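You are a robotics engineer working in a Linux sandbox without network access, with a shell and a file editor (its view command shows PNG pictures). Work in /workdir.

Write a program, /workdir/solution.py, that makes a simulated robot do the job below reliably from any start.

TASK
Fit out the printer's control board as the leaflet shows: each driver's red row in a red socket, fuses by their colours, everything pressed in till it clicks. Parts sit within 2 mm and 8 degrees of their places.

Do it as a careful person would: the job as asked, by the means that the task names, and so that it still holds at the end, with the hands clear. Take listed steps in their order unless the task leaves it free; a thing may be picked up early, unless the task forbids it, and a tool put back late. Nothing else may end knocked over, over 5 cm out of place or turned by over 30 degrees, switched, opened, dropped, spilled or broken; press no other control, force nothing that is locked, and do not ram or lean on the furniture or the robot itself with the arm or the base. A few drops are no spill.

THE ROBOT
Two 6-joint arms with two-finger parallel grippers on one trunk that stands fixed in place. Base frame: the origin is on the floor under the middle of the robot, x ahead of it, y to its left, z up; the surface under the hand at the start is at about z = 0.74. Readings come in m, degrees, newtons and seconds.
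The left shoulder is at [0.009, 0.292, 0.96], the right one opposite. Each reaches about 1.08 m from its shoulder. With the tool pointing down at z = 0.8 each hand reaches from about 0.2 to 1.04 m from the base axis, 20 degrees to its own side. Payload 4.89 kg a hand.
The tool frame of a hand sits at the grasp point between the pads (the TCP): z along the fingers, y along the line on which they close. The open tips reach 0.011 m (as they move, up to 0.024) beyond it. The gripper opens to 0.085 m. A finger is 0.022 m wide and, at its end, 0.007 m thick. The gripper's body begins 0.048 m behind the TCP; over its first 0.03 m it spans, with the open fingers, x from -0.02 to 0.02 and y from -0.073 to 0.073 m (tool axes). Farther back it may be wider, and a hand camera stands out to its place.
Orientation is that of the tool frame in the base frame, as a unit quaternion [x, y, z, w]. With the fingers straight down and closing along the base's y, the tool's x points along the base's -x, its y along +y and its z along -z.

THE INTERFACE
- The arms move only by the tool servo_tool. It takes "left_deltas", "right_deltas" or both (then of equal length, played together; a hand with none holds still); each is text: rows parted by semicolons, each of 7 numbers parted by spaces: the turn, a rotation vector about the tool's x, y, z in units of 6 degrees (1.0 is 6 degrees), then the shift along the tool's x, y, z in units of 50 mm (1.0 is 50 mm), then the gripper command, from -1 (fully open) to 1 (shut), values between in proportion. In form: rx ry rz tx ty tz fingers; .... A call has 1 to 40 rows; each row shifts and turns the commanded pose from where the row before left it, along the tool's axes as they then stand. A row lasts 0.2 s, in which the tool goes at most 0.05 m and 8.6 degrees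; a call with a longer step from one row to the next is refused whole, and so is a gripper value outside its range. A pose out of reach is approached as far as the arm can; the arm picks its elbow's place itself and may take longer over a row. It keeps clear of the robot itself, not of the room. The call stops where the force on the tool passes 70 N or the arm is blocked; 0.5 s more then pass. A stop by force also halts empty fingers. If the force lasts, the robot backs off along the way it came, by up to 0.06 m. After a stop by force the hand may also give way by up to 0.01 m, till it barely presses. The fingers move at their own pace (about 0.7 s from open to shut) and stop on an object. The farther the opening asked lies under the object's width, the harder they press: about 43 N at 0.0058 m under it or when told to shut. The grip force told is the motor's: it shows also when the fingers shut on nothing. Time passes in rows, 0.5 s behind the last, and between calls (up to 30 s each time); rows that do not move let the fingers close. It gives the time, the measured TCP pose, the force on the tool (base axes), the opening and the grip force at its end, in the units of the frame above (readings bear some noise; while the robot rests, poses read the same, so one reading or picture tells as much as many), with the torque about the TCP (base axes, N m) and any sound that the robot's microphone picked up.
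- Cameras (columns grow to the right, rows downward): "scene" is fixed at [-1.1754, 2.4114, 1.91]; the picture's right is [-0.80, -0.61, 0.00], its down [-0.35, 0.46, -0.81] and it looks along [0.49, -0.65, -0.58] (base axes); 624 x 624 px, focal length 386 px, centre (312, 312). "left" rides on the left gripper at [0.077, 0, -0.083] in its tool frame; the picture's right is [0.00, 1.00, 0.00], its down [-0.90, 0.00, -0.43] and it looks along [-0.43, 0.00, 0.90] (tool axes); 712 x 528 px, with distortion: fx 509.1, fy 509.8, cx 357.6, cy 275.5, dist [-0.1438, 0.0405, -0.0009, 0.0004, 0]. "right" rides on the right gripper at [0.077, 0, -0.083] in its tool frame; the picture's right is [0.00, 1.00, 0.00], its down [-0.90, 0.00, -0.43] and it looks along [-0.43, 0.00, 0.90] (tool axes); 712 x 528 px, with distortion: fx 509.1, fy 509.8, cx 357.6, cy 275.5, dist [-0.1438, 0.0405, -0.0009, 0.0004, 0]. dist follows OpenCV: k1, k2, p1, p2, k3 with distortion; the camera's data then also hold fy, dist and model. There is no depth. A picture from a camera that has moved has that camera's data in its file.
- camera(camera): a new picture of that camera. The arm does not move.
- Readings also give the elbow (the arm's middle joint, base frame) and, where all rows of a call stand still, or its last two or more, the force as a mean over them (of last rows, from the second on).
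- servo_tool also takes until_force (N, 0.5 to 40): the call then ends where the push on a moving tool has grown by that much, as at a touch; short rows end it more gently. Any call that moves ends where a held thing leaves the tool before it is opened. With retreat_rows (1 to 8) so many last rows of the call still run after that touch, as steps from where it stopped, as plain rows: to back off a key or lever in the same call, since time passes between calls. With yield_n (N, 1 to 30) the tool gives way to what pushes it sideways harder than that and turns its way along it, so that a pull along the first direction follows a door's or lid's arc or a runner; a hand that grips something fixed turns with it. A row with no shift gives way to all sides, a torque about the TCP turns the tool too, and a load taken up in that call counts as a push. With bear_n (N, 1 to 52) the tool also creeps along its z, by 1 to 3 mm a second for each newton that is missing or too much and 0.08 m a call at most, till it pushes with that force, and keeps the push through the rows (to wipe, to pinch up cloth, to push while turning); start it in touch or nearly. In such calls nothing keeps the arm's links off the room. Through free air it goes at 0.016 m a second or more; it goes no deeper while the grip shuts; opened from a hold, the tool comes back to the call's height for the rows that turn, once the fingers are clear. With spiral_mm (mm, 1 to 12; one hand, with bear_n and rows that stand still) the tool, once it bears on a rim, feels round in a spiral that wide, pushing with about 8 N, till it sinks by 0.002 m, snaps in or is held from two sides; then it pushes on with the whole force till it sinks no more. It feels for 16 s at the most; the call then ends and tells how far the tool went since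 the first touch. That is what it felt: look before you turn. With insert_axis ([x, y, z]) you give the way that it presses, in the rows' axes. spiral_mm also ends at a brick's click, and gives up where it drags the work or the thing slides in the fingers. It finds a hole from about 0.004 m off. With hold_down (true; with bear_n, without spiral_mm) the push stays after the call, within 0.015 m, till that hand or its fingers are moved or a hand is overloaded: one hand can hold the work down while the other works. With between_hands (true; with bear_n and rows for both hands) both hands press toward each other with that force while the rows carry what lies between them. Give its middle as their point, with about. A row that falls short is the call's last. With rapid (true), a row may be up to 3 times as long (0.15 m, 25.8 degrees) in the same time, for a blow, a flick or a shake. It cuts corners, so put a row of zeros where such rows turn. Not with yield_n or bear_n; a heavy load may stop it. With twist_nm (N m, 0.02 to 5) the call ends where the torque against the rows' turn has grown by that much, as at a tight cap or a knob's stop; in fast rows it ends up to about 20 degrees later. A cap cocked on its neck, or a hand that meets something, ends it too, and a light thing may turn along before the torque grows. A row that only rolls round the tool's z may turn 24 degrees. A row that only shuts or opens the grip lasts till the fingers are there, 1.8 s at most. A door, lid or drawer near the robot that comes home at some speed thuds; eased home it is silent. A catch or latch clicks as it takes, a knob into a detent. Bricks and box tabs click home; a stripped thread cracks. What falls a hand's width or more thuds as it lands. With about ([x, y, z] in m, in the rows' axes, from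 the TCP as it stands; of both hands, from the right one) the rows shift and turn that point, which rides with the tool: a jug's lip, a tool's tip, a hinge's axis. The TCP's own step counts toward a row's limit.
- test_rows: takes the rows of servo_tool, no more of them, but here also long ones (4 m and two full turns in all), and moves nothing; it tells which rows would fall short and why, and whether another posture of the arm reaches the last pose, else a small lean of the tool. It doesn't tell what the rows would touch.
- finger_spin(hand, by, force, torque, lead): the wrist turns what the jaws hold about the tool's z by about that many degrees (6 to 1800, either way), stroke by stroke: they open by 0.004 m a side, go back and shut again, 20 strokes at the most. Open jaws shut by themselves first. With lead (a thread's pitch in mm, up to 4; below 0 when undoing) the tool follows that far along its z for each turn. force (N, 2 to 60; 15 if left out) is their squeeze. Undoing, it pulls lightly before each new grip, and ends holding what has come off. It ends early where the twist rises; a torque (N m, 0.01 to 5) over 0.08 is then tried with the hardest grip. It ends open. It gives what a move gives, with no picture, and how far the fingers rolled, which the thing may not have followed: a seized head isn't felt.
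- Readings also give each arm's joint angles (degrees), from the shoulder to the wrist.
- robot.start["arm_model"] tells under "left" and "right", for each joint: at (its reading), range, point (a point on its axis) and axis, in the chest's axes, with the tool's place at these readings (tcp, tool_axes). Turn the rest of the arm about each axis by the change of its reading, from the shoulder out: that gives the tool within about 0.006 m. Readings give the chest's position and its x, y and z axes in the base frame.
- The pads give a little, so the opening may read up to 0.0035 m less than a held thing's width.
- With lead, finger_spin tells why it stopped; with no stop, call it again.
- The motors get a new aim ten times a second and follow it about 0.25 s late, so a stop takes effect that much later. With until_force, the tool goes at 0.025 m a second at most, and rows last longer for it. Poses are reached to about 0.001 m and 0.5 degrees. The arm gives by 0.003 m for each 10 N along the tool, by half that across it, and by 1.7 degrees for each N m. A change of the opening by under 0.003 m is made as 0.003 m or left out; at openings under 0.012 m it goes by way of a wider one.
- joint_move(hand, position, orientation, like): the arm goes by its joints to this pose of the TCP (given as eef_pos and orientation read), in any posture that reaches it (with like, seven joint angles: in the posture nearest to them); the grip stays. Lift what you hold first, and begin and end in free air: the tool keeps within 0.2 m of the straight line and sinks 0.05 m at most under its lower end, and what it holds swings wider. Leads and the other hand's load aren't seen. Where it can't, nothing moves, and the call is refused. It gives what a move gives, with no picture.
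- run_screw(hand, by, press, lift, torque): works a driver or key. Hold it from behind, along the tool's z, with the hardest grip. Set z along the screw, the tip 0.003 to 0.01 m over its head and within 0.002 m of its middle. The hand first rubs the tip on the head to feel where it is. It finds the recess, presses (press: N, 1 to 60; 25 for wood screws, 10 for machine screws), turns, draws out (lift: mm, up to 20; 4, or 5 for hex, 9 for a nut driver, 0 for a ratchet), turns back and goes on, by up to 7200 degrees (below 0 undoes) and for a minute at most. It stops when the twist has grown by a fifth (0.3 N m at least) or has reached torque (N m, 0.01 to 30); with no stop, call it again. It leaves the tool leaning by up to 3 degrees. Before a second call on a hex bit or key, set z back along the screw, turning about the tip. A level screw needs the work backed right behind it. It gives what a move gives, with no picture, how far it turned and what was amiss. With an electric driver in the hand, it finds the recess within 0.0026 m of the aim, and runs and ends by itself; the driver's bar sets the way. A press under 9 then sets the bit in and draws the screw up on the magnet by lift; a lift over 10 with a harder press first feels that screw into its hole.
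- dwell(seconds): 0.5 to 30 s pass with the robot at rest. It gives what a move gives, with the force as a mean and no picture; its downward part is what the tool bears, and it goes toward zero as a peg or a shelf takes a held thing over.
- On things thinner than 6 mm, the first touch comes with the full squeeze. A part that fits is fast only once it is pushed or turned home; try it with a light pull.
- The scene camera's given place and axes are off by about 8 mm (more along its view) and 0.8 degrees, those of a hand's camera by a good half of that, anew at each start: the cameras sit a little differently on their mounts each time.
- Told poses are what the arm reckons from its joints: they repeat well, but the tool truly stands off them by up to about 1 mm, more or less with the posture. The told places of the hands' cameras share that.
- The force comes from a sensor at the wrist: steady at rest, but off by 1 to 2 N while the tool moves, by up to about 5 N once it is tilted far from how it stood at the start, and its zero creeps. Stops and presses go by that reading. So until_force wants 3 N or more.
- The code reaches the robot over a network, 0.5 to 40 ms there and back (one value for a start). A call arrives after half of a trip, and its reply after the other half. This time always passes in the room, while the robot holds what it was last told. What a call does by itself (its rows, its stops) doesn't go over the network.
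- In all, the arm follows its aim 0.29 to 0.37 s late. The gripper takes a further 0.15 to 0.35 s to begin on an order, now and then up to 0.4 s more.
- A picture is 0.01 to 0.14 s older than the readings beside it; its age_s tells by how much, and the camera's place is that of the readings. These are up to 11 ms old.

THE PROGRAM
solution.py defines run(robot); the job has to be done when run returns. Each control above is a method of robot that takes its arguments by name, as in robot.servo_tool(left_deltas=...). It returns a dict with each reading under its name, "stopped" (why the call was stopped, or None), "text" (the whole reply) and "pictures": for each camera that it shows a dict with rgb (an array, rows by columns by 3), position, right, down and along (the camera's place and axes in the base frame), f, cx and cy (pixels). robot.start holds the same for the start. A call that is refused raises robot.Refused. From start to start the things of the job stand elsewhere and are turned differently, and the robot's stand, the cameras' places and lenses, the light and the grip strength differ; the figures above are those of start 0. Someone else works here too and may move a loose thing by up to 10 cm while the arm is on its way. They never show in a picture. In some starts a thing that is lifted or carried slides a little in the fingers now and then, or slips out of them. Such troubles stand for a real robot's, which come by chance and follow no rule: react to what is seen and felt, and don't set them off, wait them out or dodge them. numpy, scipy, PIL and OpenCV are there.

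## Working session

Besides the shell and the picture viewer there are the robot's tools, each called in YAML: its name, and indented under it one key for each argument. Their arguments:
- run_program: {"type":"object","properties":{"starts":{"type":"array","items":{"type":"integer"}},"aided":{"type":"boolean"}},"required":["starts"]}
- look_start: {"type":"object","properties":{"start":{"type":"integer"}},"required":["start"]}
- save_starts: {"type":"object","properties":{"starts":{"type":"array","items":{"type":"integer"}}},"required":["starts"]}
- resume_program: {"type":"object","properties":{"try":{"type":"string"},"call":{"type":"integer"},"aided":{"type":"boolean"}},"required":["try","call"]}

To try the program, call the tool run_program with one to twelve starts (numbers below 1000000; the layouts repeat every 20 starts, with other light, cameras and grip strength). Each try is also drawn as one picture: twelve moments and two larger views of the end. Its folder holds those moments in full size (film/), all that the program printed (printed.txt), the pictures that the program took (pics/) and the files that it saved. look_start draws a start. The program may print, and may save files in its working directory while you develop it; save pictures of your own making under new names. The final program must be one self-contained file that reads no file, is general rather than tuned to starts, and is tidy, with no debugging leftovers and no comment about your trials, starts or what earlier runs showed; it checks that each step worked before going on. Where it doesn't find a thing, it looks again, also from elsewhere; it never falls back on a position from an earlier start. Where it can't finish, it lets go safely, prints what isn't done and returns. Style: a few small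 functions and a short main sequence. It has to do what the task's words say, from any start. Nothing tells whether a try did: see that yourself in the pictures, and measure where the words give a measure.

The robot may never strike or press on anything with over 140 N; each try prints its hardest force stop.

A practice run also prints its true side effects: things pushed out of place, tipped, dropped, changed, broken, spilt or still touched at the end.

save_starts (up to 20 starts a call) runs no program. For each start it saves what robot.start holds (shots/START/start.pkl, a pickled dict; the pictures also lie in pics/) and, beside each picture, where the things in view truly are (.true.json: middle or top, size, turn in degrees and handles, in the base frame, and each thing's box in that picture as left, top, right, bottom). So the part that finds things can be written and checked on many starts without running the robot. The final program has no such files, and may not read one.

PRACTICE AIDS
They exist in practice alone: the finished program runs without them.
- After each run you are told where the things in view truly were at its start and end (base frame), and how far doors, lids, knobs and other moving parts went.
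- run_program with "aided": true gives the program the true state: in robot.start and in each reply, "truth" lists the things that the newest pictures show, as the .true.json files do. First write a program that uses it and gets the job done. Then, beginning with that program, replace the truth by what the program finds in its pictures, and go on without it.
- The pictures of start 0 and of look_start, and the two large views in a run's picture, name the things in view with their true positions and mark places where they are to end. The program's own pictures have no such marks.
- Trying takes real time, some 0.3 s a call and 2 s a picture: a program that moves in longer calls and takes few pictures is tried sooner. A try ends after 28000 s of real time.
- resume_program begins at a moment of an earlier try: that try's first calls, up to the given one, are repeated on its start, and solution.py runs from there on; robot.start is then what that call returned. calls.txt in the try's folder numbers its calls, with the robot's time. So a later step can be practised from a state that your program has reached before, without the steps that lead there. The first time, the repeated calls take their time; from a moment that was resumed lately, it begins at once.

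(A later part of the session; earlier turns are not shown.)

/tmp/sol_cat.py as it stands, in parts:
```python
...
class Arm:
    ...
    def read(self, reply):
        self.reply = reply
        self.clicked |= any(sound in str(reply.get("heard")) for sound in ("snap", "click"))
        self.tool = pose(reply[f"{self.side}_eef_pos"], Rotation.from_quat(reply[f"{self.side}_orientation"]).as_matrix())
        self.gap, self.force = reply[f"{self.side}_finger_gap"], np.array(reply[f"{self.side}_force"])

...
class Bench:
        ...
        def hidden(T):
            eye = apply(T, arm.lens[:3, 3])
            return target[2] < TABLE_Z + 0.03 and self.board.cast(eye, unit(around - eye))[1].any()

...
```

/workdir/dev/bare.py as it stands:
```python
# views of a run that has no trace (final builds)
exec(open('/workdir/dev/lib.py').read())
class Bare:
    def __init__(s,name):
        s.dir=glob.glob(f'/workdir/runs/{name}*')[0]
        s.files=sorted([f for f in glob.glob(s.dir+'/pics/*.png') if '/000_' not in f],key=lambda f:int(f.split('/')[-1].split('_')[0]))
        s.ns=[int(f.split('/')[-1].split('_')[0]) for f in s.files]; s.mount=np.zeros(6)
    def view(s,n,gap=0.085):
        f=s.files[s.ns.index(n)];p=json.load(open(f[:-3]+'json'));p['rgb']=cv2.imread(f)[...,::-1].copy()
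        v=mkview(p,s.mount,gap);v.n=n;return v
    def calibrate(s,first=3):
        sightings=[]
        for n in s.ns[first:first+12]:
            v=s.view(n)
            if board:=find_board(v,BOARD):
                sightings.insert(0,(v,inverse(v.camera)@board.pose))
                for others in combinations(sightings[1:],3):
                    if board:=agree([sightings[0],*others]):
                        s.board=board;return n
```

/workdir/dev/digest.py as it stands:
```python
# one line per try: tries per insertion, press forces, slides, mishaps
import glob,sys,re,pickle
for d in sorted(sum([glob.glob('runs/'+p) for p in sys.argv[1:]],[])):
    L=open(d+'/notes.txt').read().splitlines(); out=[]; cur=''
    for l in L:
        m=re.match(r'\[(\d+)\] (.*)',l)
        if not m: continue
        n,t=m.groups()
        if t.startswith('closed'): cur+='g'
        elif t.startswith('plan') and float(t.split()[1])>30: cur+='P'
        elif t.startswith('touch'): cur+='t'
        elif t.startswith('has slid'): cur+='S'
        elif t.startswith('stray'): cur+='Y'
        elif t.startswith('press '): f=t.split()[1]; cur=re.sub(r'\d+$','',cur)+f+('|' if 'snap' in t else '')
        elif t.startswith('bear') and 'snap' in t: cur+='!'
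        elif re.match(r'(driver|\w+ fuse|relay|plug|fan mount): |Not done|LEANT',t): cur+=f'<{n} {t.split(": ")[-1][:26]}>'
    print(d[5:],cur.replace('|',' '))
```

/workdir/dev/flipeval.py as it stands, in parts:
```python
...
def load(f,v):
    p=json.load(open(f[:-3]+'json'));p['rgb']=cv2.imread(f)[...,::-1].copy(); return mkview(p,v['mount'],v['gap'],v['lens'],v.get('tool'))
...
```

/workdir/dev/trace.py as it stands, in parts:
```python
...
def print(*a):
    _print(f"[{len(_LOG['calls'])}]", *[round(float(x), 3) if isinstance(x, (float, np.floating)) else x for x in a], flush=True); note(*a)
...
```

run_program:
  starts: [130,131,132,133,134,135,136,137,138,139,140,141]

```text
start 130: the program ran to its end; ended at 1789 s after 835 calls; force stops 0; side effects: none; picture: runs/057_start130/film.png
truly, at the start (base frame, m): control unit middle [0.835, -0.24, 0.786], turned 7.0 degrees; stepper driver middle [0.895, -0.045, 0.747], turned 56.0 degrees; stepper driver middle [0.804, 0.014, 0.747], turned -89.0 degrees; stepper driver middle [0.747, -0.064, 0.747], turned 31.0 degrees; stepper driver middle [0.887, -0.002, 0.747], turned 87.0 degrees; stepper driver middle [0.824, -0.034, 0.747], turned 31.0 degrees; red fuse middle [0.938, -0.371, 0.742], turned 154.0 degrees; blue fuse middle [0.678, -0.451, 0.742], turned 127.0 degrees; yellow fuse middle [0.934, -0.438, 0.742], turned -94.0 degrees; relay middle [0.688, -0.3, 0.748], turned 123.0 degrees; terminal plug middle [0.636, -0.291, 0.746], turned -178.0 degrees; terminal plug middle [0.644, -0.236, 0.746], turned 68.0 degrees; fan mount middle [0.665, -0.052, 0.747], turned -76.0 degrees; fuse rack middle [0.802, -0.37, 0.745], turned -90.0 degrees; red tape gun middle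 [0.816, 0.159, 0.769], turned 10.0 degrees; shipping carton right bottom flap middle [0.7, 0.365, 0.744], turned to -0.0 degrees (shut 90.0, open 0.0)
truly, at the end (base frame, m): control unit middle [0.835, -0.24, 0.786], turned 7.0 degrees; stepper driver middle [0.888, -0.213, 0.807], turned 7.0 degrees; stepper driver middle [0.805, -0.224, 0.807], turned 7.0 degrees; stepper driver middle [0.777, -0.227, 0.807], turned 7.0 degrees; stepper driver middle [0.86, -0.217, 0.807], turned 7.0 degrees; stepper driver middle [0.832, -0.22, 0.807], turned 7.0 degrees; red fuse middle [0.764, -0.274, 0.805], turned 7.0 degrees; blue fuse middle [0.79, -0.271, 0.805], turned 7.0 degrees; yellow fuse middle [0.816, -0.268, 0.805], turned 7.0 degrees; relay middle [0.85, -0.265, 0.81], turned 7.0 degrees; terminal plug middle [0.91, -0.264, 0.805], turned 7.0 degrees; terminal plug middle [0.881, -0.267, 0.805], turned 7.0 degrees; fan mount middle [0.832, -0.22, 0.833], turned 7.0 degrees; fuse rack middle [0.802, -0.37, 0.745], turned -90.0 degrees; control board leaflet middle [1.12, -0.178, 0.873], turned -93.0 degrees; shipping carton left bottom flap middle [0.7, 0.575, 0.748], turned to 0.0 degrees (shut 90.0, open 0.0)
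truly, parts that move: shipping carton right bottom flap turns from 90 (shut) to 0 (open) degrees: -0 at the start, -0 to -0 on the way, -0 at the end; shipping carton left bottom flap turns from 90 (shut) to 0 (open) degrees: 0 at the start, 0 to 0 on the way, 0 at the end; shipping carton right wall turns from 90 (shut) to 0 (open) degrees: 2 at the start, 2 to 2 on the way, 2 at the end; shipping carton back bottom flap turns from 90 (shut) to 0 (open) degrees: 0 at the start, 0 to 0 on the way, 0 at the end; shipping carton right top flap turns from 90 (shut) to 0 (open) degrees: -0 at the start, -0 to -0 on the way, -0 at the end; shipping carton back wall turns from 90 (shut) to 0 (open) degrees: 178 at the start, 178 to 178 on the way, 178 at the end
[835] All parts have clicked into their seats.
[835] cpu 229.862

start 131: the program ran to its end; ended at 1907 s after 824 calls; force stops 0; side effects: none; picture: runs/057_start131/film.png
truly, at the start (base frame, m): control unit middle [0.844, -0.185, 0.786], turned -94.0 degrees; stepper driver middle [0.709, -0.046, 0.747], turned 56.0 degrees; stepper driver middle [0.773, 0.019, 0.747], turned -88.0 degrees; stepper driver middle [0.661, -0.1, 0.747], turned -170.0 degrees; stepper driver middle [0.878, 0.041, 0.747], turned -80.0 degrees; stepper driver middle [0.869, -0.021, 0.747], turned 105.0 degrees; red fuse middle [0.882, -0.4, 0.742], turned 121.0 degrees; blue fuse middle [0.7, -0.184, 0.742], turned -101.0 degrees; yellow fuse middle [0.877, -0.337, 0.743], turned 83.0 degrees; relay middle [0.948, -0.264, 0.748], turned -88.0 degrees; terminal plug middle [0.728, -0.457, 0.746], turned -76.0 degrees; terminal plug middle [0.677, -0.224, 0.746], turned 131.0 degrees; fan mount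 middle [0.91, -0.482, 0.747], turned -18.0 degrees; red tape gun middle [0.816, 0.159, 0.769], turned 10.0 degrees
truly, at the end (base frame, m): control unit middle [0.844, -0.185, 0.786], turned -94.0 degrees; stepper driver middle [0.866, -0.159, 0.807], turned -94.0 degrees; stepper driver middle [0.864, -0.187, 0.807], turned -94.0 degrees; stepper driver middle [0.868, -0.131, 0.807], turned -94.0 degrees; stepper driver middle [0.86, -0.243, 0.807], turned -94.0 degrees; stepper driver middle [0.862, -0.215, 0.807], turned -93.0 degrees; red fuse middle [0.824, -0.11, 0.805], turned 86.0 degrees; blue fuse middle [0.823, -0.136, 0.805], turned -94.0 degrees; yellow fuse middle [0.821, -0.162, 0.805], turned -94.0 degrees; relay middle [0.816, -0.195, 0.81], turned -94.0 degrees; terminal plug middle [0.807, -0.255, 0.805], turned -94.0 degrees; terminal plug middle [0.809, -0.225, 0.805], turned -94.0 degrees; fan mount middle [0.864, -0.187, 0.833], turned -94.0 degrees; fuse rack middle [0.855, -0.366, 0.745], turned -91.0 degrees; red tape gun middle [0.816, 0.159, 0.769], turned 10.0 degrees; control board leaflet middle [1.119, -0.244, 0.873], turned -89.0 degrees
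truly, parts that move: shipping carton left bottom flap turns from 90 (shut) to 0 (open) degrees: 0 at the start, 0 to 0 on the way, 0 at the end; shipping carton right bottom flap turns from 90 (shut) to 0 (open) degrees: -0 at the start, -0 to -0 on the way, -0 at the end; shipping carton right wall turns from 90 (shut) to 0 (open) degrees: 2 at the start, 2 to 2 on the way, 2 at the end; shipping carton back top flap turns from 90 (shut) to 0 (open) degrees: 0 at the start, 0 to 0 on the way, 0 at the end; shipping carton back wall turns from 90 (shut) to 0 (open) degrees: 178 at the start, 178 to 178 on the way, 178 at the end; shipping carton right top flap turns from 90 (shut) to 0 (open) degrees: -0 at the start, -0 to -0 on the way, -0 at the end; shipping carton back bottom flap turns from 90 (shut) to 0 (open) degrees: 0 at the start, 0 to 0 on the way, 0 at the end
[824] All parts have clicked into their seats.
[824] cpu 278.053

start 132: the program ran to its end; ended at 1813 s after 820 calls; force stops 0; side effects: none; picture: runs/057_start132/film.png
truly, at the start (base frame, m): control unit middle [0.867, -0.185, 0.786], turned 175.0 degrees; stepper driver middle [0.67, 0.022, 0.747], turned 38.0 degrees; stepper driver middle [0.708, -0.062, 0.747], turned -107.0 degrees; stepper driver middle [0.758, -0.028, 0.747], turned -119.0 degrees; stepper driver middle [0.97, 0.046, 0.747], turned 86.0 degrees; stepper driver middle [0.8, 0.06, 0.747], turned 50.0 degrees; red fuse middle [0.943, -0.292, 0.742], turned 12.0 degrees; blue fuse middle [0.745, -0.41, 0.742], turned 76.0 degrees; yellow fuse middle [0.812, -0.382, 0.742], turned -87.0 degrees; relay middle [0.701, -0.473, 0.748], turned -87.0 degrees; terminal plug middle [0.734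, -0.378, 0.746], turned 84.0 degrees; terminal plug middle [0.797, -0.442, 0.746], turned 127.0 degrees; fan mount middle [0.682, -0.193, 0.747], turned 120.0 degrees; red tape gun middle [0.816, 0.209, 0.769], turned 10.0 degrees; shipping carton right bottom flap middle [0.7, 0.415, 0.744], turned to -0.0 degrees (shut 90.0, open 0.0); shipping carton back bottom flap middle [0.696, 0.445, 0.751], turned to 0.0 degrees (shut 90.0, open 0.0)
truly, at the end (base frame, m): control unit middle [0.867, -0.185, 0.786], turned 175.0 degrees; stepper driver middle [0.921, -0.21, 0.807], turned 175.0 degrees; stepper driver middle [0.893, -0.208, 0.807], turned 175.0 degrees; stepper driver middle [0.865, -0.205, 0.807], turned 175.0 degrees; stepper driver middle [0.809, -0.2, 0.807], turned 175.0 degrees; stepper driver middle [0.837, -0.203, 0.807], turned 175.0 degrees; red fuse middle [0.943, -0.167, 0.805], turned 175.0 degrees; blue fuse middle [0.917, -0.164, 0.805], turned 175.0 degrees; yellow fuse middle [0.891, -0.162, 0.805], turned 175.0 degrees; relay middle [0.857, -0.157, 0.81], turned 175.0 degrees; terminal plug middle [0.828, -0.149, 0.805], turned 175.0 degrees; terminal plug middle [0.798, -0.147, 0.805], turned 175.0 degrees; fan mount middle [0.865, -0.205, 0.833], turned 175.0 degrees; fuse rack middle [0.802, -0.32, 0.745], turned -90.0 degrees; control board leaflet middle [1.115, -0.219, 0.873], turned -91.0 degrees; shipping carton left bottom flap middle [0.7, 0.625, 0.748], turned to 0.0 degrees (shut 90.0, open 0.0)
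truly, parts that move: shipping carton right bottom flap turns from 90 (shut) to 0 (open) degrees: -0 at the start, -0 to -0 on the way, -0 at the end; shipping carton back bottom flap turns from 90 (shut) to 0 (open) degrees: 0 at the start, 0 to 0 on the way, 0 at the end; shipping carton back wall turns from 90 (shut) to 0 (open) degrees: 178 at the start, 178 to 178 on the way, 178 at the end; shipping carton left bottom flap turns from 90 (shut) to 0 (open) degrees: 0 at the start, 0 to 0 on the way, 0 at the end; shipping carton right wall turns from 90 (shut) to 0 (open) degrees: 2 at the start, 2 to 2 on the way, 2 at the end; shipping carton back top flap turns from 90 (shut) to 0 (open) degrees: 0 at the start, 0 to 0 on the way, 0 at the end; shipping carton right top flap turns from 90 (shut) to 0 (open) degrees: -0 at the start, -0 to -0 on the way, -0 at the end
[820] All parts have clicked into their seats.
[820] cpu 232.07

start 133: the program ran to its end; ended at 2840 s after 1227 calls; force stops 0; side effects: none; picture: runs/057_start133/film.png
truly, at the start (base frame, m): control unit middle [0.838, -0.191, 0.786], turned -96.0 degrees; stepper driver middle [0.721, -0.163, 0.747], turned 117.0 degrees; stepper driver middle [0.769, 0.025, 0.747], turned -45.0 degrees; stepper driver middle [0.839, -0.006, 0.747], turned 75.0 degrees; stepper driver middle [0.978, -0.056, 0.747], turned 73.0 degrees; stepper driver middle [0.922, -0.056, 0.747], turned 23.0 degrees; red fuse middle [0.86, -0.385, 0.742], turned 57.0 degrees; blue fuse middle [0.694, -0.224, 0.742], turned 7.0 degrees; yellow fuse middle [0.777, -0.374, 0.745], turned -135.0 degrees; relay middle [0.684, -0.5, 0.748], turned -93.0 degrees; terminal plug middle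 [0.949, -0.232, 0.746], turned -56.0 degrees; terminal plug middle [0.942, -0.336, 0.746], turned 49.0 degrees; fan mount middle [0.659, -0.091, 0.747], turned -85.0 degrees; fuse rack middle [0.739, -0.362, 0.745], turned -87.0 degrees; red tape gun middle [0.816, 0.159, 0.769], turned 10.0 degrees; shipping carton right bottom flap middle [0.7, 0.365, 0.744], turned to -0.0 degrees (shut 90.0, open 0.0)
truly, at the end (base frame, m): control unit middle [0.838, -0.191, 0.786], turned -96.0 degrees; stepper driver middle [0.864, -0.137, 0.807], turned -97.0 degrees; stepper driver middle [0.861, -0.165, 0.807], turned -97.0 degrees; stepper driver middle [0.858, -0.193, 0.807], turned -96.0 degrees; stepper driver middle [0.852, -0.249, 0.807], turned -96.0 degrees; stepper driver middle [0.855, -0.221, 0.807], turned -96.0 degrees; red fuse middle [0.822, -0.114, 0.805], turned -96.0 degrees; blue fuse middle [0.819, -0.14, 0.805], turned -96.0 degrees; yellow fuse middle [0.816, -0.166, 0.805], turned 84.0 degrees; relay middle [0.81, -0.2, 0.81], turned -96.0 degrees; terminal plug middle [0.798, -0.258, 0.805], turned -97.0 degrees; terminal plug middle [0.802, -0.229, 0.805], turned -97.0 degrees; fan mount middle [0.858, -0.193, 0.833], turned -96.0 degrees; red tape gun middle [0.816, 0.159, 0.769], turned 10.0 degrees; fuse rack middle [0.739, -0.362, 0.745], turned -87.0 degrees; control board leaflet middle [1.107, -0.316, 0.873], turned -87.0 degrees
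truly, parts that move: shipping carton right bottom flap turns from 90 (shut) to 0 (open) degrees: -0 at the start, -0 to -0 on the way, -0 at the end; shipping carton left bottom flap turns from 90 (shut) to 0 (open) degrees: 0 at the start, 0 to 0 on the way, 0 at the end; shipping carton back bottom flap turns from 90 (shut) to 0 (open) degrees: 0 at the start, 0 to 0 on the way, 0 at the end; shipping carton back wall turns from 90 (shut) to 0 (open) degrees: 178 at the start, 178 to 178 on the way, 178 at the end; shipping carton back top flap turns from 90 (shut) to 0 (open) degrees: 0 at the start, 0 to 0 on the way, 0 at the end; shipping carton right top flap turns from 90 (shut) to 0 (open) degrees: -0 at the start, -0 to -0 on the way, -0 at the end; shipping carton right wall turns from 90 (shut) to 0 (open) degrees: 2 at the start, 2 to 2 on the way, 2 at the end
[428] driver: it is not in the fingers
[478] driver: it is not in the fingers
[756] yellow fuse: it is not in the fingers
[982] plug: it is not in the fingers
[1140] fan mount: it is not in the fingers
[1227] All parts have clicked into their seats.
[1227] cpu 483.929

start 134: the program ran to its end; ended at 1693 s after 794 calls; force stops 0; side effects: none; picture: runs/057_start134/film.png
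truly, at the start (base frame, m): control unit middle [0.717, 0.554, 0.786], turned -42.0 degrees; stepper driver middle [0.544, 0.59, 0.747], turned 27.0 degrees; stepper driver middle [0.488, 0.564, 0.747], turned -114.0 degrees; stepper driver middle [0.522, 0.637, 0.751], turned -71.0 degrees; stepper driver middle [0.733, 0.68, 0.747], turned 49.0 degrees; red fuse middle [0.865, 0.407, 0.742], turned 80.0 degrees; blue fuse middle [0.846, 0.277, 0.742], turned -61.0 degrees; yellow fuse middle [0.753, 0.313, 0.742], turned 123.0 degrees; relay middle [0.542, 0.396, 0.748], turned 158.0 degrees; terminal plug middle [0.91, 0.352, 0.746], turned -129.0 degrees; fan mount middle [0.638, 0.445, 0.747], turned -62.0 degrees
truly, at the end (base frame, m): control unit middle [0.717, 0.554, 0.786], turned -42.0 degrees; red fuse middle [0.645, 0.585, 0.805], turned -42.0 degrees; blue fuse middle [0.665, 0.568, 0.805], turned -42.0 degrees; yellow fuse middle [0.684, 0.55, 0.805], turned -42.0 degrees; relay middle [0.708, 0.526, 0.81], turned -41.0 degrees; terminal plug middle [0.749, 0.482, 0.805], turned -42.0 degrees; terminal plug middle [0.727, 0.502, 0.805], turned -41.0 degrees; fan mount middle [0.73, 0.569, 0.833], turned 138.0 degrees; fuse rack middle [0.793, 0.411, 0.745], turned -45.0 degrees; motor shaft middle [0.467, -0.77, 0.809], turned to -0.0 degrees (shut 0.0, open 360.0); red tape gun middle [0.429, 0.795, 0.769], turned 55.0 degrees; control board leaflet middle [0.97, 0.667, 0.873], turned -39.0 degrees; double gear middle [0.537, -0.679, 0.751], turned -135.0 degrees; gearbox frame middle [0.428, -0.81, 0.8], turned -135.0 degrees; double gear middle [0.601, -0.615, 0.751], turned -135.0 degrees; output gear middle [0.601, -0.743, 0.76],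 turned -135.0 degrees
truly, parts that move: shipping carton back wall turns from 90 (shut) to 0 (open) degrees: 178 at the start, 178 to 178 on the way, 178 at the end; shipping carton back top flap turns from 90 (shut) to 0 (open) degrees: 0 at the start, 0 to 0 on the way, 0 at the end; shipping carton right bottom flap turns from 90 (shut) to 0 (open) degrees: -0 at the start, -0 to -0 on the way, -0 at the end; shipping carton right wall turns from 90 (shut) to 0 (open) degrees: 2 at the start, 2 to 2 on the way, 2 at the end; shipping carton back bottom flap turns from 90 (shut) to 0 (open) degrees: 0 at the start, 0 to 0 on the way, 0 at the end; shipping carton right top flap turns from 90 (shut) to 0 (open) degrees: -0 at the start, -0 to -0 on the way, -0 at the end; motor shaft turns from 0 (shut) to 360 (open) degrees: -0 at the start, -0 to -0 on the way, -0 at the end
[794] All parts have clicked into their seats.
[794] cpu 220.048

start 135: the program ran to its end; ended at 2037 s after 889 calls; force stops 0; side effects: none; picture: runs/057_start135/film.png
truly, at the start (base frame, m): control unit middle [0.833, -0.243, 0.786], turned -111.0 degrees; stepper driver middle [0.637, -0.165, 0.747], turned -45.0 degrees; stepper driver middle [0.72, -0.051, 0.747], turned -138.0 degrees; stepper driver middle [0.69, -0.132, 0.747], turned -45.0 degrees; stepper driver middle [0.81, -0.101, 0.747], turned -116.0 degrees; stepper driver middle [0.963, -0.055, 0.747], turned 164.0 degrees; red fuse middle [0.904, -0.447, 0.742], turned 83.0 degrees; blue fuse middle [0.797, -0.401, 0.745], turned 23.0 degrees; yellow fuse middle [0.767, -0.468, 0.742], turned -113.0 degrees; relay middle [0.643, -0.486, 0.748], turned 151.0 degrees; terminal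 plug middle [0.968, -0.25, 0.746], turned -121.0 degrees; terminal plug middle [0.952, -0.383, 0.746], turned 138.0 degrees; fan mount middle [0.696, -0.3, 0.747], turned -93.0 degrees; red tape gun middle [0.816, 0.109, 0.769], turned 10.0 degrees; shipping carton right bottom flap middle [0.7, 0.315, 0.744], turned to -0.0 degrees (shut 90.0, open 0.0); shipping carton back bottom flap middle [0.696, 0.345, 0.751], turned to 0.0 degrees (shut 90.0, open 0.0)
truly, at the end (base frame, m): control unit middle [0.834, -0.244, 0.786], turned -111.0 degrees; stepper driver middle [0.872, -0.198, 0.807], turned -111.0 degrees; stepper driver middle [0.853, -0.251, 0.807], turned -111.0 degrees; stepper driver middle [0.863, -0.225, 0.807], turned -110.0 degrees; stepper driver middle [0.843, -0.277, 0.807], turned -111.0 degrees; stepper driver middle [0.833, -0.303, 0.807], turned -111.0 degrees; red fuse middle [0.837, -0.166, 0.805], turned -111.0 degrees; blue fuse middle [0.828, -0.19, 0.805], turned -111.0 degrees; yellow fuse middle [0.818, -0.214, 0.805], turned -111.0 degrees; relay middle [0.805, -0.245, 0.81], turned -111.0 degrees; terminal plug middle [0.778, -0.299, 0.805], turned -111.0 degrees; terminal plug middle [0.789, -0.271, 0.805], turned -110.0 degrees; fan mount middle [0.853, -0.251, 0.833], turned -111.0 degrees; fuse rack middle [0.825, -0.396, 0.745], turned -90.0 degrees; control board leaflet middle [1.12, -0.319, 0.873], turned -96.0 degrees; shipping carton left bottom flap middle [0.7, 0.525, 0.748], turned to 0.0 degrees (shut 90.0, open 0.0)
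truly, parts that move: shipping carton right bottom flap turns from 90 (shut) to 0 (open) degrees: -0 at the start, -0 to -0 on the way, -0 at the end; shipping carton back bottom flap turns from 90 (shut) to 0 (open) degrees: 0 at the start, 0 to 0 on the way, 0 at the end; shipping carton back wall turns from 90 (shut) to 0 (open) degrees: 178 at the start, 178 to 178 on the way, 178 at the end; shipping carton left bottom flap turns from 90 (shut) to 0 (open) degrees: 0 at the start, 0 to 0 on the way, 0 at the end; shipping carton right wall turns from 90 (shut) to 0 (open) degrees: 2 at the start, 2 to 2 on the way, 2 at the end; shipping carton back top flap turns from 90 (shut) to 0 (open) degrees: 0 at the start, 0 to 0 on the way, 0 at the end; shipping carton right top flap turns from 90 (shut) to 0 (open) degrees: -0 at the start, -0 to -0 on the way, -0 at the end
[193] driver: it is not in the fingers
[889] All parts have clicked into their seats.
[889] cpu 276.136

start 136: the program ran to its end; ended at 1939 s after 866 calls; force stops 0; side effects: none; picture: runs/057_start136/film.png
truly, at the start (base frame, m): control unit middle [0.829, -0.26, 0.786], turned -167.0 degrees; stepper driver middle [0.687, -0.096, 0.747], turned -36.0 degrees; stepper driver middle [0.823, -0.047, 0.747], turned 62.0 degrees; stepper driver middle [0.855, -0.103, 0.747], turned 9.0 degrees; stepper driver middle [0.758, -0.024, 0.747], turned -49.0 degrees; stepper driver middle [0.911, -0.153, 0.747], turned 28.0 degrees; red fuse middle [0.979, -0.516, 0.742], turned -29.0 degrees; blue fuse middle [0.769, -0.357, 0.742], turned 60.0 degrees; yellow fuse middle [0.81, -0.492, 0.742], turned 53.0 degrees; relay middle [0.93, -0.411, 0.748], turned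 170.0 degrees; terminal plug middle [0.646, -0.482, 0.746], turned -68.0 degrees; terminal plug middle [0.856, -0.5, 0.746], turned -122.0 degrees; fan mount middle [0.646, -0.256, 0.747], turned 110.0 degrees; red tape gun middle [0.816, 0.109, 0.769], turned 10.0 degrees; shipping carton right bottom flap middle [0.7, 0.315, 0.744], turned to -0.0 degrees (shut 90.0, open 0.0); shipping carton back bottom flap middle [0.696, 0.345, 0.751], turned to 0.0 degrees (shut 90.0, open 0.0)
truly, at the end (base frame, m): control unit middle [0.829, -0.26, 0.786], turned -167.0 degrees; stepper driver middle [0.889, -0.267, 0.807], turned -167.0 degrees; stepper driver middle [0.834, -0.279, 0.807], turned -167.0 degrees; stepper driver middle [0.807, -0.286, 0.807], turned -167.0 degrees; stepper driver middle [0.861, -0.273, 0.807], turned -167.0 degrees; stepper driver middle [0.779, -0.292, 0.807], turned -167.0 degrees; red fuse middle [0.896, -0.219, 0.805], turned -167.0 degrees; blue fuse middle [0.871, -0.225, 0.805], turned -167.0 degrees; yellow fuse middle [0.845, -0.23, 0.805], turned -167.0 degrees; relay middle [0.812, -0.236, 0.81], turned -167.0 degrees; terminal plug middle [0.781, -0.238, 0.805], turned -167.0 degrees; terminal plug middle [0.752, -0.245, 0.805], turned -167.0 degrees; fan mount middle [0.834, -0.279, 0.833], turned -167.0 degrees; fuse rack middle [0.802, -0.42, 0.745], turned -90.0 degrees; control board leaflet middle [1.106, -0.283, 0.873], turned -90.0 degrees; shipping carton left bottom flap middle [0.7, 0.525, 0.748], turned to 0.0 degrees (shut 90.0, open 0.0)
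truly, parts that move: shipping carton right bottom flap turns from 90 (shut) to 0 (open) degrees: -0 at the start, -0 to -0 on the way, -0 at the end; shipping carton back bottom flap turns from 90 (shut) to 0 (open) degrees: 0 at the start, 0 to 0 on the way, 0 at the end; shipping carton left bottom flap turns from 90 (shut) to 0 (open) degrees: 0 at the start, 0 to 0 on the way, 0 at the end; shipping carton back wall turns from 90 (shut) to 0 (open) degrees: 178 at the start, 178 to 178 on the way, 178 at the end; shipping carton right wall turns from 90 (shut) to 0 (open) degrees: 2 at the start, 2 to 2 on the way, 2 at the end; shipping carton back top flap turns from 90 (shut) to 0 (open) degrees: 0 at the start, 0 to 0 on the way, 0 at the end; shipping carton right top flap turns from 90 (shut) to 0 (open) degrees: -0 at the start, -0 to -0 on the way, -0 at the end
[866] All parts have clicked into their seats.
[866] cpu 217.721

start 137: the program ran to its end; ended at 1955 s after 875 calls; force stops 0; side effects: none; picture: runs/057_start137/film.png
truly, at the start (base frame, m): control unit middle [0.806, -0.123, 0.786], turned -98.0 degrees; stepper driver middle [0.763, 0.066, 0.747], turned -39.0 degrees; stepper driver middle [0.656, 0.002, 0.747], turned 142.0 degrees; stepper driver middle [0.769, 0.02, 0.747], turned -5.0 degrees; stepper driver middle [0.905, 0.089, 0.747], turned 79.0 degrees; stepper driver middle [0.916, -0.041, 0.747], turned 45.0 degrees; red fuse middle [0.914, -0.261, 0.742], turned -29.0 degrees; blue fuse middle [0.661, -0.322, 0.742], turned 67.0 degrees; yellow fuse middle [0.746, -0.374, 0.742], turned 51.0 degrees; relay middle [0.914, -0.184, 0.748], turned 70.0 degrees; terminal plug middle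 [0.625, -0.139, 0.746], turned -88.0 degrees; terminal plug middle [0.973, -0.45, 0.746], turned -2.0 degrees; fan mount middle [0.676, -0.15, 0.747], turned -89.0 degrees; red tape gun middle [0.816, 0.209, 0.769], turned 10.0 degrees; shipping carton right bottom flap middle [0.7, 0.415, 0.744], turned to -0.0 degrees (shut 90.0, open 0.0); shipping carton right wall middle [0.782, 0.415, 0.744], turned to 2.0 degrees (shut 90.0, open 0.0)
truly, at the end (base frame, m): control unit middle [0.806, -0.123, 0.786], turned -98.0 degrees; stepper driver middle [0.829, -0.098, 0.807], turned -98.0 degrees; stepper driver middle [0.833, -0.07, 0.807], turned -98.0 degrees; stepper driver middle [0.826, -0.126, 0.807], turned -98.0 degrees; stepper driver middle [0.822, -0.153, 0.807], turned -97.0 degrees; stepper driver middle [0.818, -0.181, 0.807], turned -98.0 degrees; red fuse middle [0.791, -0.046, 0.805], turned -98.0 degrees; blue fuse middle [0.788, -0.072, 0.805], turned -98.0 degrees; yellow fuse middle [0.784, -0.098, 0.805], turned -98.0 degrees; relay middle [0.778, -0.131, 0.81], turned -98.0 degrees; terminal plug middle [0.768, -0.16, 0.805], turned -98.0 degrees; terminal plug middle [0.764, -0.19, 0.805], turned -98.0 degrees; fan mount middle [0.826, -0.126, 0.833], turned -98.0 degrees; red tape gun middle [0.816, 0.209, 0.769], turned 10.0 degrees; fuse rack middle [0.802, -0.32, 0.745], turned -90.0 degrees; control board leaflet middle [1.101, -0.103, 0.873], turned -88.0 degrees
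truly, parts that move: shipping carton right bottom flap turns from 90 (shut) to 0 (open) degrees: -0 at the start, -0 to -0 on the way, -0 at the end; shipping carton right wall turns from 90 (shut) to 0 (open) degrees: 2 at the start, 2 to 2 on the way, 2 at the end; shipping carton back bottom flap turns from 90 (shut) to 0 (open) degrees: 0 at the start, 0 to 0 on the way, 0 at the end; shipping carton back wall turns from 90 (shut) to 0 (open) degrees: 178 at the start, 178 to 178 on the way, 178 at the end; shipping carton right top flap turns from 90 (shut) to 0 (open) degrees: -0 at the start, -0 to -0 on the way, -0 at the end; shipping carton back top flap turns from 90 (shut) to 0 (open) degrees: 0 at the start, 0 to 0 on the way, 0 at the end
[875] All parts have clicked into their seats.
[875] cpu 249.728

start 138: the program ran to its end; ended at 1736 s after 813 calls; force stops 0; side effects: none; picture: runs/057_start138/film.png
truly, at the start (base frame, m): control unit middle [0.787, -0.265, 0.786], turned -85.0 degrees; stepper driver middle [0.661, -0.095, 0.747], turned 131.0 degrees; stepper driver middle [0.678, -0.016, 0.747], turned -154.0 degrees; stepper driver middle [0.805, -0.113, 0.751], turned -109.0 degrees; stepper driver middle [0.793, -0.026, 0.747], turned 81.0 degrees; stepper driver middle [0.728, -0.111, 0.747], turned 121.0 degrees; red fuse middle [0.929, -0.248, 0.742], turned 117.0 degrees; blue fuse middle [0.767, -0.451, 0.745], turned 58.0 degrees; yellow fuse middle [0.858, -0.475, 0.745], turned -106.0 degrees; relay middle [0.93, -0.377, 0.748], turned -154.0 degrees; terminal plug middle [0.689, -0.461, 0.746], turned -12.0 degrees; fan mount middle [0.657, -0.301, 0.747], turned -80.0 degrees; red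 tape gun middle [0.816, 0.109, 0.769], turned 10.0 degrees; shipping carton right bottom flap middle [0.7, 0.315, 0.744], turned to -0.0 degrees (shut 90.0, open 0.0); shipping carton back bottom flap middle [0.696, 0.345, 0.751], turned to 0.0 degrees (shut 90.0, open 0.0); shipping carton right wall middle [0.782, 0.315, 0.744], turned to 2.0 degrees (shut 90.0, open 0.0)
truly, at the end (base frame, m): control unit middle [0.787, -0.265, 0.786], turned -85.0 degrees; stepper driver middle [0.803, -0.207, 0.807], turned -85.0 degrees; stepper driver middle [0.805, -0.235, 0.807], turned -85.0 degrees; stepper driver middle [0.812, -0.319, 0.807], turned -85.0 degrees; stepper driver middle [0.81, -0.291, 0.807], turned -85.0 degrees; stepper driver middle [0.807, -0.263, 0.807], turned -85.0 degrees; red fuse middle [0.756, -0.193, 0.805], turned -85.0 degrees; blue fuse middle [0.759, -0.219, 0.805], turned -85.0 degrees; yellow fuse middle [0.761, -0.245, 0.805], turned -85.0 degrees; relay middle [0.762, -0.279, 0.81], turned -85.0 degrees; terminal plug middle [0.761, -0.339, 0.805], turned -85.0 degrees; terminal plug middle [0.759, -0.309, 0.805], turned -85.0 degrees; fan mount middle [0.807, -0.263, 0.833], turned -85.0 degrees; fuse rack middle [0.848, -0.455, 0.745], turned -79.0 degrees; control board leaflet middle [1.09, -0.341, 0.873], turned -90.0 degrees; shipping carton left bottom flap middle [0.7, 0.525, 0.748], turned to 0.0 degrees (shut 90.0, open 0.0)
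truly, parts that move: shipping carton right bottom flap turns from 90 (shut) to 0 (open) degrees: -0 at the start, -0 to -0 on the way, -0 at the end; shipping carton back bottom flap turns from 90 (shut) to 0 (open) degrees: 0 at the start, 0 to 0 on the way, 0 at the end; shipping carton right wall turns from 90 (shut) to 0 (open) degrees: 2 at the start, 2 to 2 on the way, 2 at the end; shipping carton back top flap turns from 90 (shut) to 0 (open) degrees: 0 at the start, 0 to 0 on the way, 0 at the end; shipping carton back wall turns from 90 (shut) to 0 (open) degrees: 178 at the start, 178 to 178 on the way, 178 at the end; shipping carton right top flap turns from 90 (shut) to 0 (open) degrees: -0 at the start, -0 to -0 on the way, -0 at the end; shipping carton left bottom flap turns from 90 (shut) to 0 (open) degrees: 0 at the start, 0 to 0 on the way, 0 at the end
[813] All parts have clicked into their seats.
[813] cpu 249.052

start 139: the program ran to its end; ended at 1713 s after 801 calls; force stops 0; side effects: none; picture: runs/057_start139/film.png
truly, at the start (base frame, m): control unit middle [0.824, -0.257, 0.786], turned -86.0 degrees; stepper driver middle [0.692, -0.131, 0.747], turned 74.0 degrees; stepper driver middle [0.685, -0.036, 0.747], turned 28.0 degrees; stepper driver middle [0.739, -0.115, 0.747], turned 111.0 degrees; stepper driver middle [0.938, -0.086, 0.747], turned -93.0 degrees; stepper driver middle [0.779, -0.075, 0.751], turned 73.0 degrees; red fuse middle [0.928, -0.352, 0.742], turned -170.0 degrees; blue fuse middle [0.83, -0.531, 0.742], turned 25.0 degrees; yellow fuse middle [0.845, -0.438, 0.745], turned -142.0 degrees; relay middle [0.708, -0.529, 0.748], turned -71.0 degrees; terminal plug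 middle [0.873, -0.577, 0.746], turned 16.0 degrees; fan mount middle [0.683, -0.297, 0.747], turned 77.0 degrees; red tape gun middle [0.816, 0.109, 0.769], turned 10.0 degrees; shipping carton right bottom flap middle [0.7, 0.315, 0.744], turned to -0.0 degrees (shut 90.0, open 0.0); shipping carton back bottom flap middle [0.696, 0.345, 0.751], turned to 0.0 degrees (shut 90.0, open 0.0); shipping carton right wall middle [0.782, 0.315, 0.744], turned to 2.0 degrees (shut 90.0, open 0.0)
truly, at the end (base frame, m): control unit middle [0.824, -0.257, 0.786], turned -86.0 degrees; stepper driver middle [0.842, -0.227, 0.807], turned -86.0 degrees; stepper driver middle [0.84, -0.199, 0.807], turned -86.0 degrees; stepper driver middle [0.844, -0.255, 0.807], turned -86.0 degrees; stepper driver middle [0.848, -0.311, 0.807], turned -86.0 degrees; stepper driver middle [0.846, -0.283, 0.807], turned -86.0 degrees; red fuse middle [0.794, -0.185, 0.805], turned -86.0 degrees; blue fuse middle [0.796, -0.21, 0.805], turned -86.0 degrees; yellow fuse middle [0.798, -0.236, 0.805], turned -86.0 degrees; relay middle [0.798, -0.27, 0.81], turned -86.0 degrees; terminal plug middle [0.794, -0.301, 0.805], turned -86.0 degrees; terminal plug middle [0.797, -0.331, 0.805], turned -85.0 degrees; fan mount middle [0.844, -0.255, 0.833], turned 94.0 degrees; fuse rack middle [0.815, -0.446, 0.745], turned -91.0 degrees; red tape gun middle [0.816, 0.109, 0.769], turned 10.0 degrees; control board leaflet middle [1.107, -0.305, 0.873], turned -85.0 degrees
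truly, parts that move: shipping carton right bottom flap turns from 90 (shut) to 0 (open) degrees: -0 at the start, -0 to -0 on the way, -0 at the end; shipping carton back bottom flap turns from 90 (shut) to 0 (open) degrees: 0 at the start, 0 to 0 on the way, 0 at the end; shipping carton right wall turns from 90 (shut) to 0 (open) degrees: 2 at the start, 2 to 2 on the way, 2 at the end; shipping carton back wall turns from 90 (shut) to 0 (open) degrees: 178 at the start, 178 to 178 on the way, 178 at the end; shipping carton left bottom flap turns from 90 (shut) to 0 (open) degrees: 0 at the start, 0 to 0 on the way, 0 at the end; shipping carton back top flap turns from 90 (shut) to 0 (open) degrees: 0 at the start, 0 to 0 on the way, 0 at the end; shipping carton right top flap turns from 90 (shut) to 0 (open) degrees: -0 at the start, -0 to -0 on the way, -0 at the end
[801] All parts have clicked into their seats.
[801] cpu 252.0

start 140: the program ran to its end; ended at 1867 s after 827 calls; force stops 0; side effects: none; picture: runs/057_start140/film.png
truly, at the start (base frame, m): control unit middle [0.875, -0.177, 0.786], turned -94.0 degrees; stepper driver middle [0.713, -0.037, 0.747], turned 156.0 degrees; stepper driver middle [0.707, 0.043, 0.747], turned 89.0 degrees; stepper driver middle [0.778, -0.039, 0.747], turned -31.0 degrees; stepper driver middle [0.929, 0.033, 0.747], turned -46.0 degrees; stepper driver middle [0.751, 0.007, 0.747], turned -98.0 degrees; red fuse middle [0.939, -0.335, 0.742], turned -55.0 degrees; blue fuse middle [0.699, -0.391, 0.742], turned 91.0 degrees; yellow fuse middle [0.877, -0.451, 0.742], turned -150.0 degrees; relay middle [0.76, -0.448, 0.748], turned 125.0 degrees; terminal plug middle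 [0.704, -0.264, 0.746], turned 123.0 degrees; terminal plug middle [0.643, -0.378, 0.746], turned -7.0 degrees; fan mount middle [0.681, -0.164, 0.747], turned 35.0 degrees; red tape gun middle [0.816, 0.209, 0.769], turned 10.0 degrees; shipping carton right bottom flap middle [0.7, 0.415, 0.744], turned to -0.0 degrees (shut 90.0, open 0.0); shipping carton right wall middle [0.782, 0.415, 0.744], turned to 2.0 degrees (shut 90.0, open 0.0)
truly, at the end (base frame, m): control unit middle [0.875, -0.177, 0.786], turned -94.0 degrees; stepper driver middle [0.896, -0.15, 0.807], turned -94.0 degrees; stepper driver middle [0.898, -0.122, 0.807], turned -94.0 degrees; stepper driver middle [0.893, -0.206, 0.807], turned -94.0 degrees; stepper driver middle [0.891, -0.234, 0.807], turned -95.0 degrees; stepper driver middle [0.895, -0.178, 0.807], turned -94.0 degrees; red fuse middle [0.855, -0.101, 0.805], turned 86.0 degrees; blue fuse middle [0.853, -0.127, 0.805], turned -94.0 degrees; yellow fuse middle [0.851, -0.153, 0.805], turned -94.0 degrees; relay middle [0.847, -0.187, 0.81], turned -94.0 degrees; terminal plug middle [0.838, -0.246, 0.805], turned -94.0 degrees; terminal plug middle [0.84, -0.216, 0.805], turned -94.0 degrees; fan mount middle [0.895, -0.178, 0.833], turned 86.0 degrees; control board leaflet middle [1.083, -0.146, 0.873], turned -92.0 degrees; fuse rack middle [0.802, -0.32, 0.745], turned -90.0 degrees; red tape gun middle [0.816, 0.209, 0.769], turned 10.0 degrees
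truly, parts that move: shipping carton right bottom flap turns from 90 (shut) to 0 (open) degrees: -0 at the start, -0 to -0 on the way, -0 at the end; shipping carton right wall turns from 90 (shut) to 0 (open) degrees: 2 at the start, 2 to 2 on the way, 2 at the end; shipping carton back bottom flap turns from 90 (shut) to 0 (open) degrees: 0 at the start, 0 to 0 on the way, 0 at the end; shipping carton back wall turns from 90 (shut) to 0 (open) degrees: 178 at the start, 178 to 178 on the way, 178 at the end; shipping carton left bottom flap turns from 90 (shut) to 0 (open) degrees: 0 at the start, 0 to 0 on the way, 0 at the end; shipping carton back top flap turns from 90 (shut) to 0 (open) degrees: 0 at the start, 0 to 0 on the way, 0 at the end; shipping carton right top flap turns from 90 (shut) to 0 (open) degrees: -0 at the start, -0 to -0 on the way, -0 at the end
[827] All parts have clicked into their seats.
[827] cpu 225.776

start 141: the program ran to its end; ended at 1882 s after 858 calls; force stops 0; side effects: none; picture: runs/057_start141/film.png
truly, at the start (base frame, m): control unit middle [0.904, -0.174, 0.786], turned 96.0 degrees; stepper driver middle [0.907, -0.023, 0.747], turned 87.0 degrees; stepper driver middle [0.72, 0.062, 0.751], turned 81.0 degrees; stepper driver middle [0.852, 0.003, 0.751], turned -93.0 degrees; stepper driver middle [0.946, 0.026, 0.747], turned 141.0 degrees; stepper driver middle [0.971, -0.04, 0.747], turned -21.0 degrees; red fuse middle [0.927, -0.402, 0.742], turned 27.0 degrees; blue fuse middle [0.706, -0.165, 0.742], turned -59.0 degrees; yellow fuse middle [0.818, -0.417, 0.742], turned -128.0 degrees; relay middle [0.687, -0.334, 0.748], turned 160.0 degrees; terminal plug middle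 [0.722, -0.236, 0.746], turned -165.0 degrees; terminal plug middle [0.757, -0.373, 0.746], turned 158.0 degrees; fan mount middle [0.765, -0.115, 0.747], turned -86.0 degrees; fuse rack middle [0.852, -0.32, 0.745], turned -90.0 degrees; red tape gun middle [0.866, 0.209, 0.769], turned 10.0 degrees
truly, at the end (base frame, m): control unit middle [0.904, -0.174, 0.786], turned 97.0 degrees; stepper driver middle [0.884, -0.176, 0.807], turned 97.0 degrees; stepper driver middle [0.89, -0.232, 0.807], turned 97.0 degrees; stepper driver middle [0.887, -0.204, 0.807], turned 97.0 degrees; stepper driver middle [0.881, -0.149, 0.807], turned 97.0 degrees; stepper driver middle [0.878, -0.121, 0.807], turned 97.0 degrees; red fuse middle [0.937, -0.245, 0.805], turned -83.0 degrees; blue fuse middle [0.934, -0.219, 0.805], turned -83.0 degrees; yellow fuse middle [0.932, -0.193, 0.805], turned -83.0 degrees; relay middle [0.929, -0.159, 0.81], turned 97.0 degrees; terminal plug middle [0.931, -0.129, 0.805], turned 97.0 degrees; terminal plug middle [0.928, -0.099, 0.805], turned 98.0 degrees; fan mount middle [0.884, -0.176, 0.833], turned -83.0 degrees; fuse rack middle [0.852, -0.32, 0.745], turned -90.0 degrees; control board leaflet middle [1.148, -0.221, 0.873], turned -79.0 degrees; red tape gun middle [0.866, 0.209, 0.769], turned 10.0 degrees
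truly, parts that move: shipping carton right bottom flap turns from 90 (shut) to 0 (open) degrees: -0 at the start, -0 to -0 on the way, -0 at the end; shipping carton right wall turns from 90 (shut) to 0 (open) degrees: 2 at the start, 2 to 2 on the way, 2 at the end; shipping carton right top flap turns from 90 (shut) to 0 (open) degrees: -0 at the start, -0 to -0 on the way, -0 at the end; shipping carton back bottom flap turns from 90 (shut) to 0 (open) degrees: 0 at the start, 0 to 0 on the way, 0 at the end
[265] driver: it is not in the fingers
[858] All parts have clicked into their seats.
[858] cpu 256.773
```

```bash
cd /workdir; python3 dev/digest.py '057_*' | cut -c1-220 | head -50; cat dev/lastpics.py | head -20
```

```text
057_start130 ggt16 ggt24 gggt24 gggt16 gggt24 ggt24 ggt24 ggt32 ggt32 ggt24 ggt24 gt40 
057_start131 ggt16 ggt24 ggt32 gggt16 ggt24 ggt32 ggt32 ggt16 ggt32 ggt24 ggt24 gt40 
057_start132 ggt24 ggt32 ggt32 gggt24 gggt32 ggt24 ggt24 ggt24 ggt24 ggt24 ggt24 gt32 
057_start133 gggt32 gggt24 gggt24 gggt32 ggg<428 it is not in the fingers>Pg<478 it is not in the fingers>gggt16 ggt24 ggt24 gg<756 it is not in the fingers>Pgggt24 ggt24 ggg<982 it is not in the fingers>gt16 ggt24 g<114
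057_start134 ggt24 ggt16 gt24 ggt24 gggt32 ggt24 ggt24 ggt16 ggt40 ggt24 ggt24 gt40 
057_start135 ggt32 ggt24 g<193 it is not in the fingers>ggt32 gggt24 ggt32 ggt24 Pggt24 ggt24 ggt24 gggt24 ggt24 gt32 
057_start136 ggt32 ggt16 gggt16 gggt16 Pgggt32 ggt24 ggt16 ggt24 ggt32 ggt24 ggt32 gt24 
057_start137 ggt24 ggt16 gggt32 gggt16 gggt24 ggt16 ggt32 ggt16 ggt24 ggt24 gggt24 gt24 
057_start138 ggt32 gggt24 ggt24 ggt32 gt16 ggt24 Pggt24 Pgggt24 ggt32 ggt24 gggt24 gt24 
057_start139 ggt24 ggt32 ggt24 gt32 ggt24 ggt24 ggt32 Pgggtt24 ggt24 ggt24 ggt24 gt40 
057_start140 ggt16 ggt16 ggt24 ggt32 Pgggt24 ggt24 ggt16 ggt24 ggt24 ggt24 ggt24 gt24 
057_start141 gt32 gt24 gggt24 Pggg<265 it is not in the fingers>gt24 Pgggt24 ggt24 ggt24 ggt24 ggt24 ggt24 ggt32 gt24 
# contact sheet of the program's last-but-two picture (whole board) for each run matching the pattern
import glob,sys,cv2,numpy as np
ims=[]
for d in sorted(sum([glob.glob('/workdir/runs/'+p) for p in sys.argv[2:]],[])):
    fs=sorted(glob.glob(d+'/pics/*.png'),key=lambda f:int(f.split('/')[-1].split('_')[0]))
    im=cv2.imread(fs[-3])[20:400,90:630].copy()
    cv2.putText(im,d.split('/')[-1],(5,18),0,0.6,(255,255,0),2); ims.append(im)
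while len(ims)%3: ims.append(np.zeros_like(ims[0]))
cv2.imwrite(sys.argv[1],np.vstack([np.hstack(ims[i:i+3]) for i in range(0,len(ims),3)]))
```

```bash
cd /workdir && cat > /tmp/a.py <<'E'
exec(open('/workdir/dev/bare.py').read())
ims=[]
for name in ('049_start125','057_start134'):
    B=Bare(name); print(B.ns[-14:])
    # the watch views after the second plug
    f=B.files[-12:]
    ims.append(np.hstack([cv2.resize(cv2.imread(x),None,fx=0.25,fy=0.25) for x in f[:8]]))
    n=B.files[-11]
    ims[-1]=cv2.resize(cv2.imread(n)[40:380,130:590],None,fx=1.5,fy=1.5,interpolation=cv2.INTER_CUBIC)
cv2.imwrite('v/hidden.png',np.hstack(ims))
E
python3 /tmp/a.py
```

```text
[823, 826, 831, 844, 847, 850, 853, 857, 867, 870, 876, 894, 897, 900]
[768, 771, 778, 792, 795, 798, 801, 804, 813, 816, 822, 843, 846, 849]
```

View /workdir/v/hidden.png

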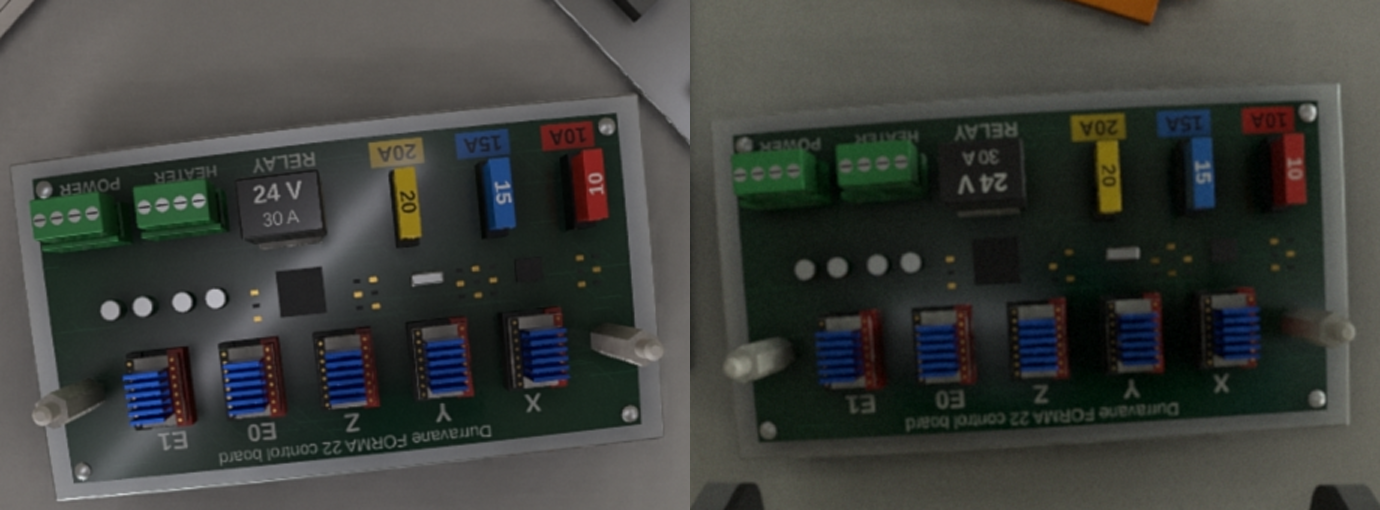

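```bash
cd /workdir && ls v | grep -i leaf; ls runs | head -12; python3 - <<'E'
import pickle,glob,numpy as np
from collections import Counter
C=Counter()
for d in sorted(glob.glob('/workdir/runs/0[34]*')):
    try: L=pickle.load(open(d+'/trace.pkl','rb'))
    except Exception as e: continue
    tr=[x for c in L['calls'] for x in c[2].get('truth',[])]
    u=[x for x in tr if x['name']=='control unit']; r=[x for x in tr if x['name']=='relay' and abs(x['centre'][2]-0.8105)<0.0012 and x['tilt']<2]
    if u and r: C[int(round(((r[-1]['yaw']-u[-1]['yaw'])%360)/90)%4)*90]+=1
print(C)
E
```

```text
leafline.png
002_start0
003_start0
004_start18
005_start5
006_start18
007_start0
008_start0
009_start0
009_start5
010_start0
010_start5
011_start0
Counter({0: 37, 180: 18})
```

```bash
cd /workdir && ls runs/002_start0/pics runs/003_start0/pics | grep png | head -40; ls v | head -40
```

```text
000_left.png
000_right.png
000_scene.png
003_right.png
006_right.png
000_left.png
000_right.png
000_scene.png
006_right.png
011_right.png
020_right.png
028_right.png
035_right.png
041_right.png
049_right.png
056_right.png
067_right.png
073_right.png
081_right.png
088_right.png
094_right.png
102_right.png
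109_right.png
115_right.png
122_right.png
131_right.png
003.png
006.png
105a.png
105b.png
111a.png
114a.png
122a.png
122b.png
94a.png
a.png
b.png
cal74.png
fing.png
free122.png
hidden.png
last031.png
leafline.png
path_0.png
path_21.png
path_37.png
path_5.png
rackfuses.png
room.png
s.png
s0.png
s10.png
s15.png
s5.png
s_18.png
s_4.png
t.png
```

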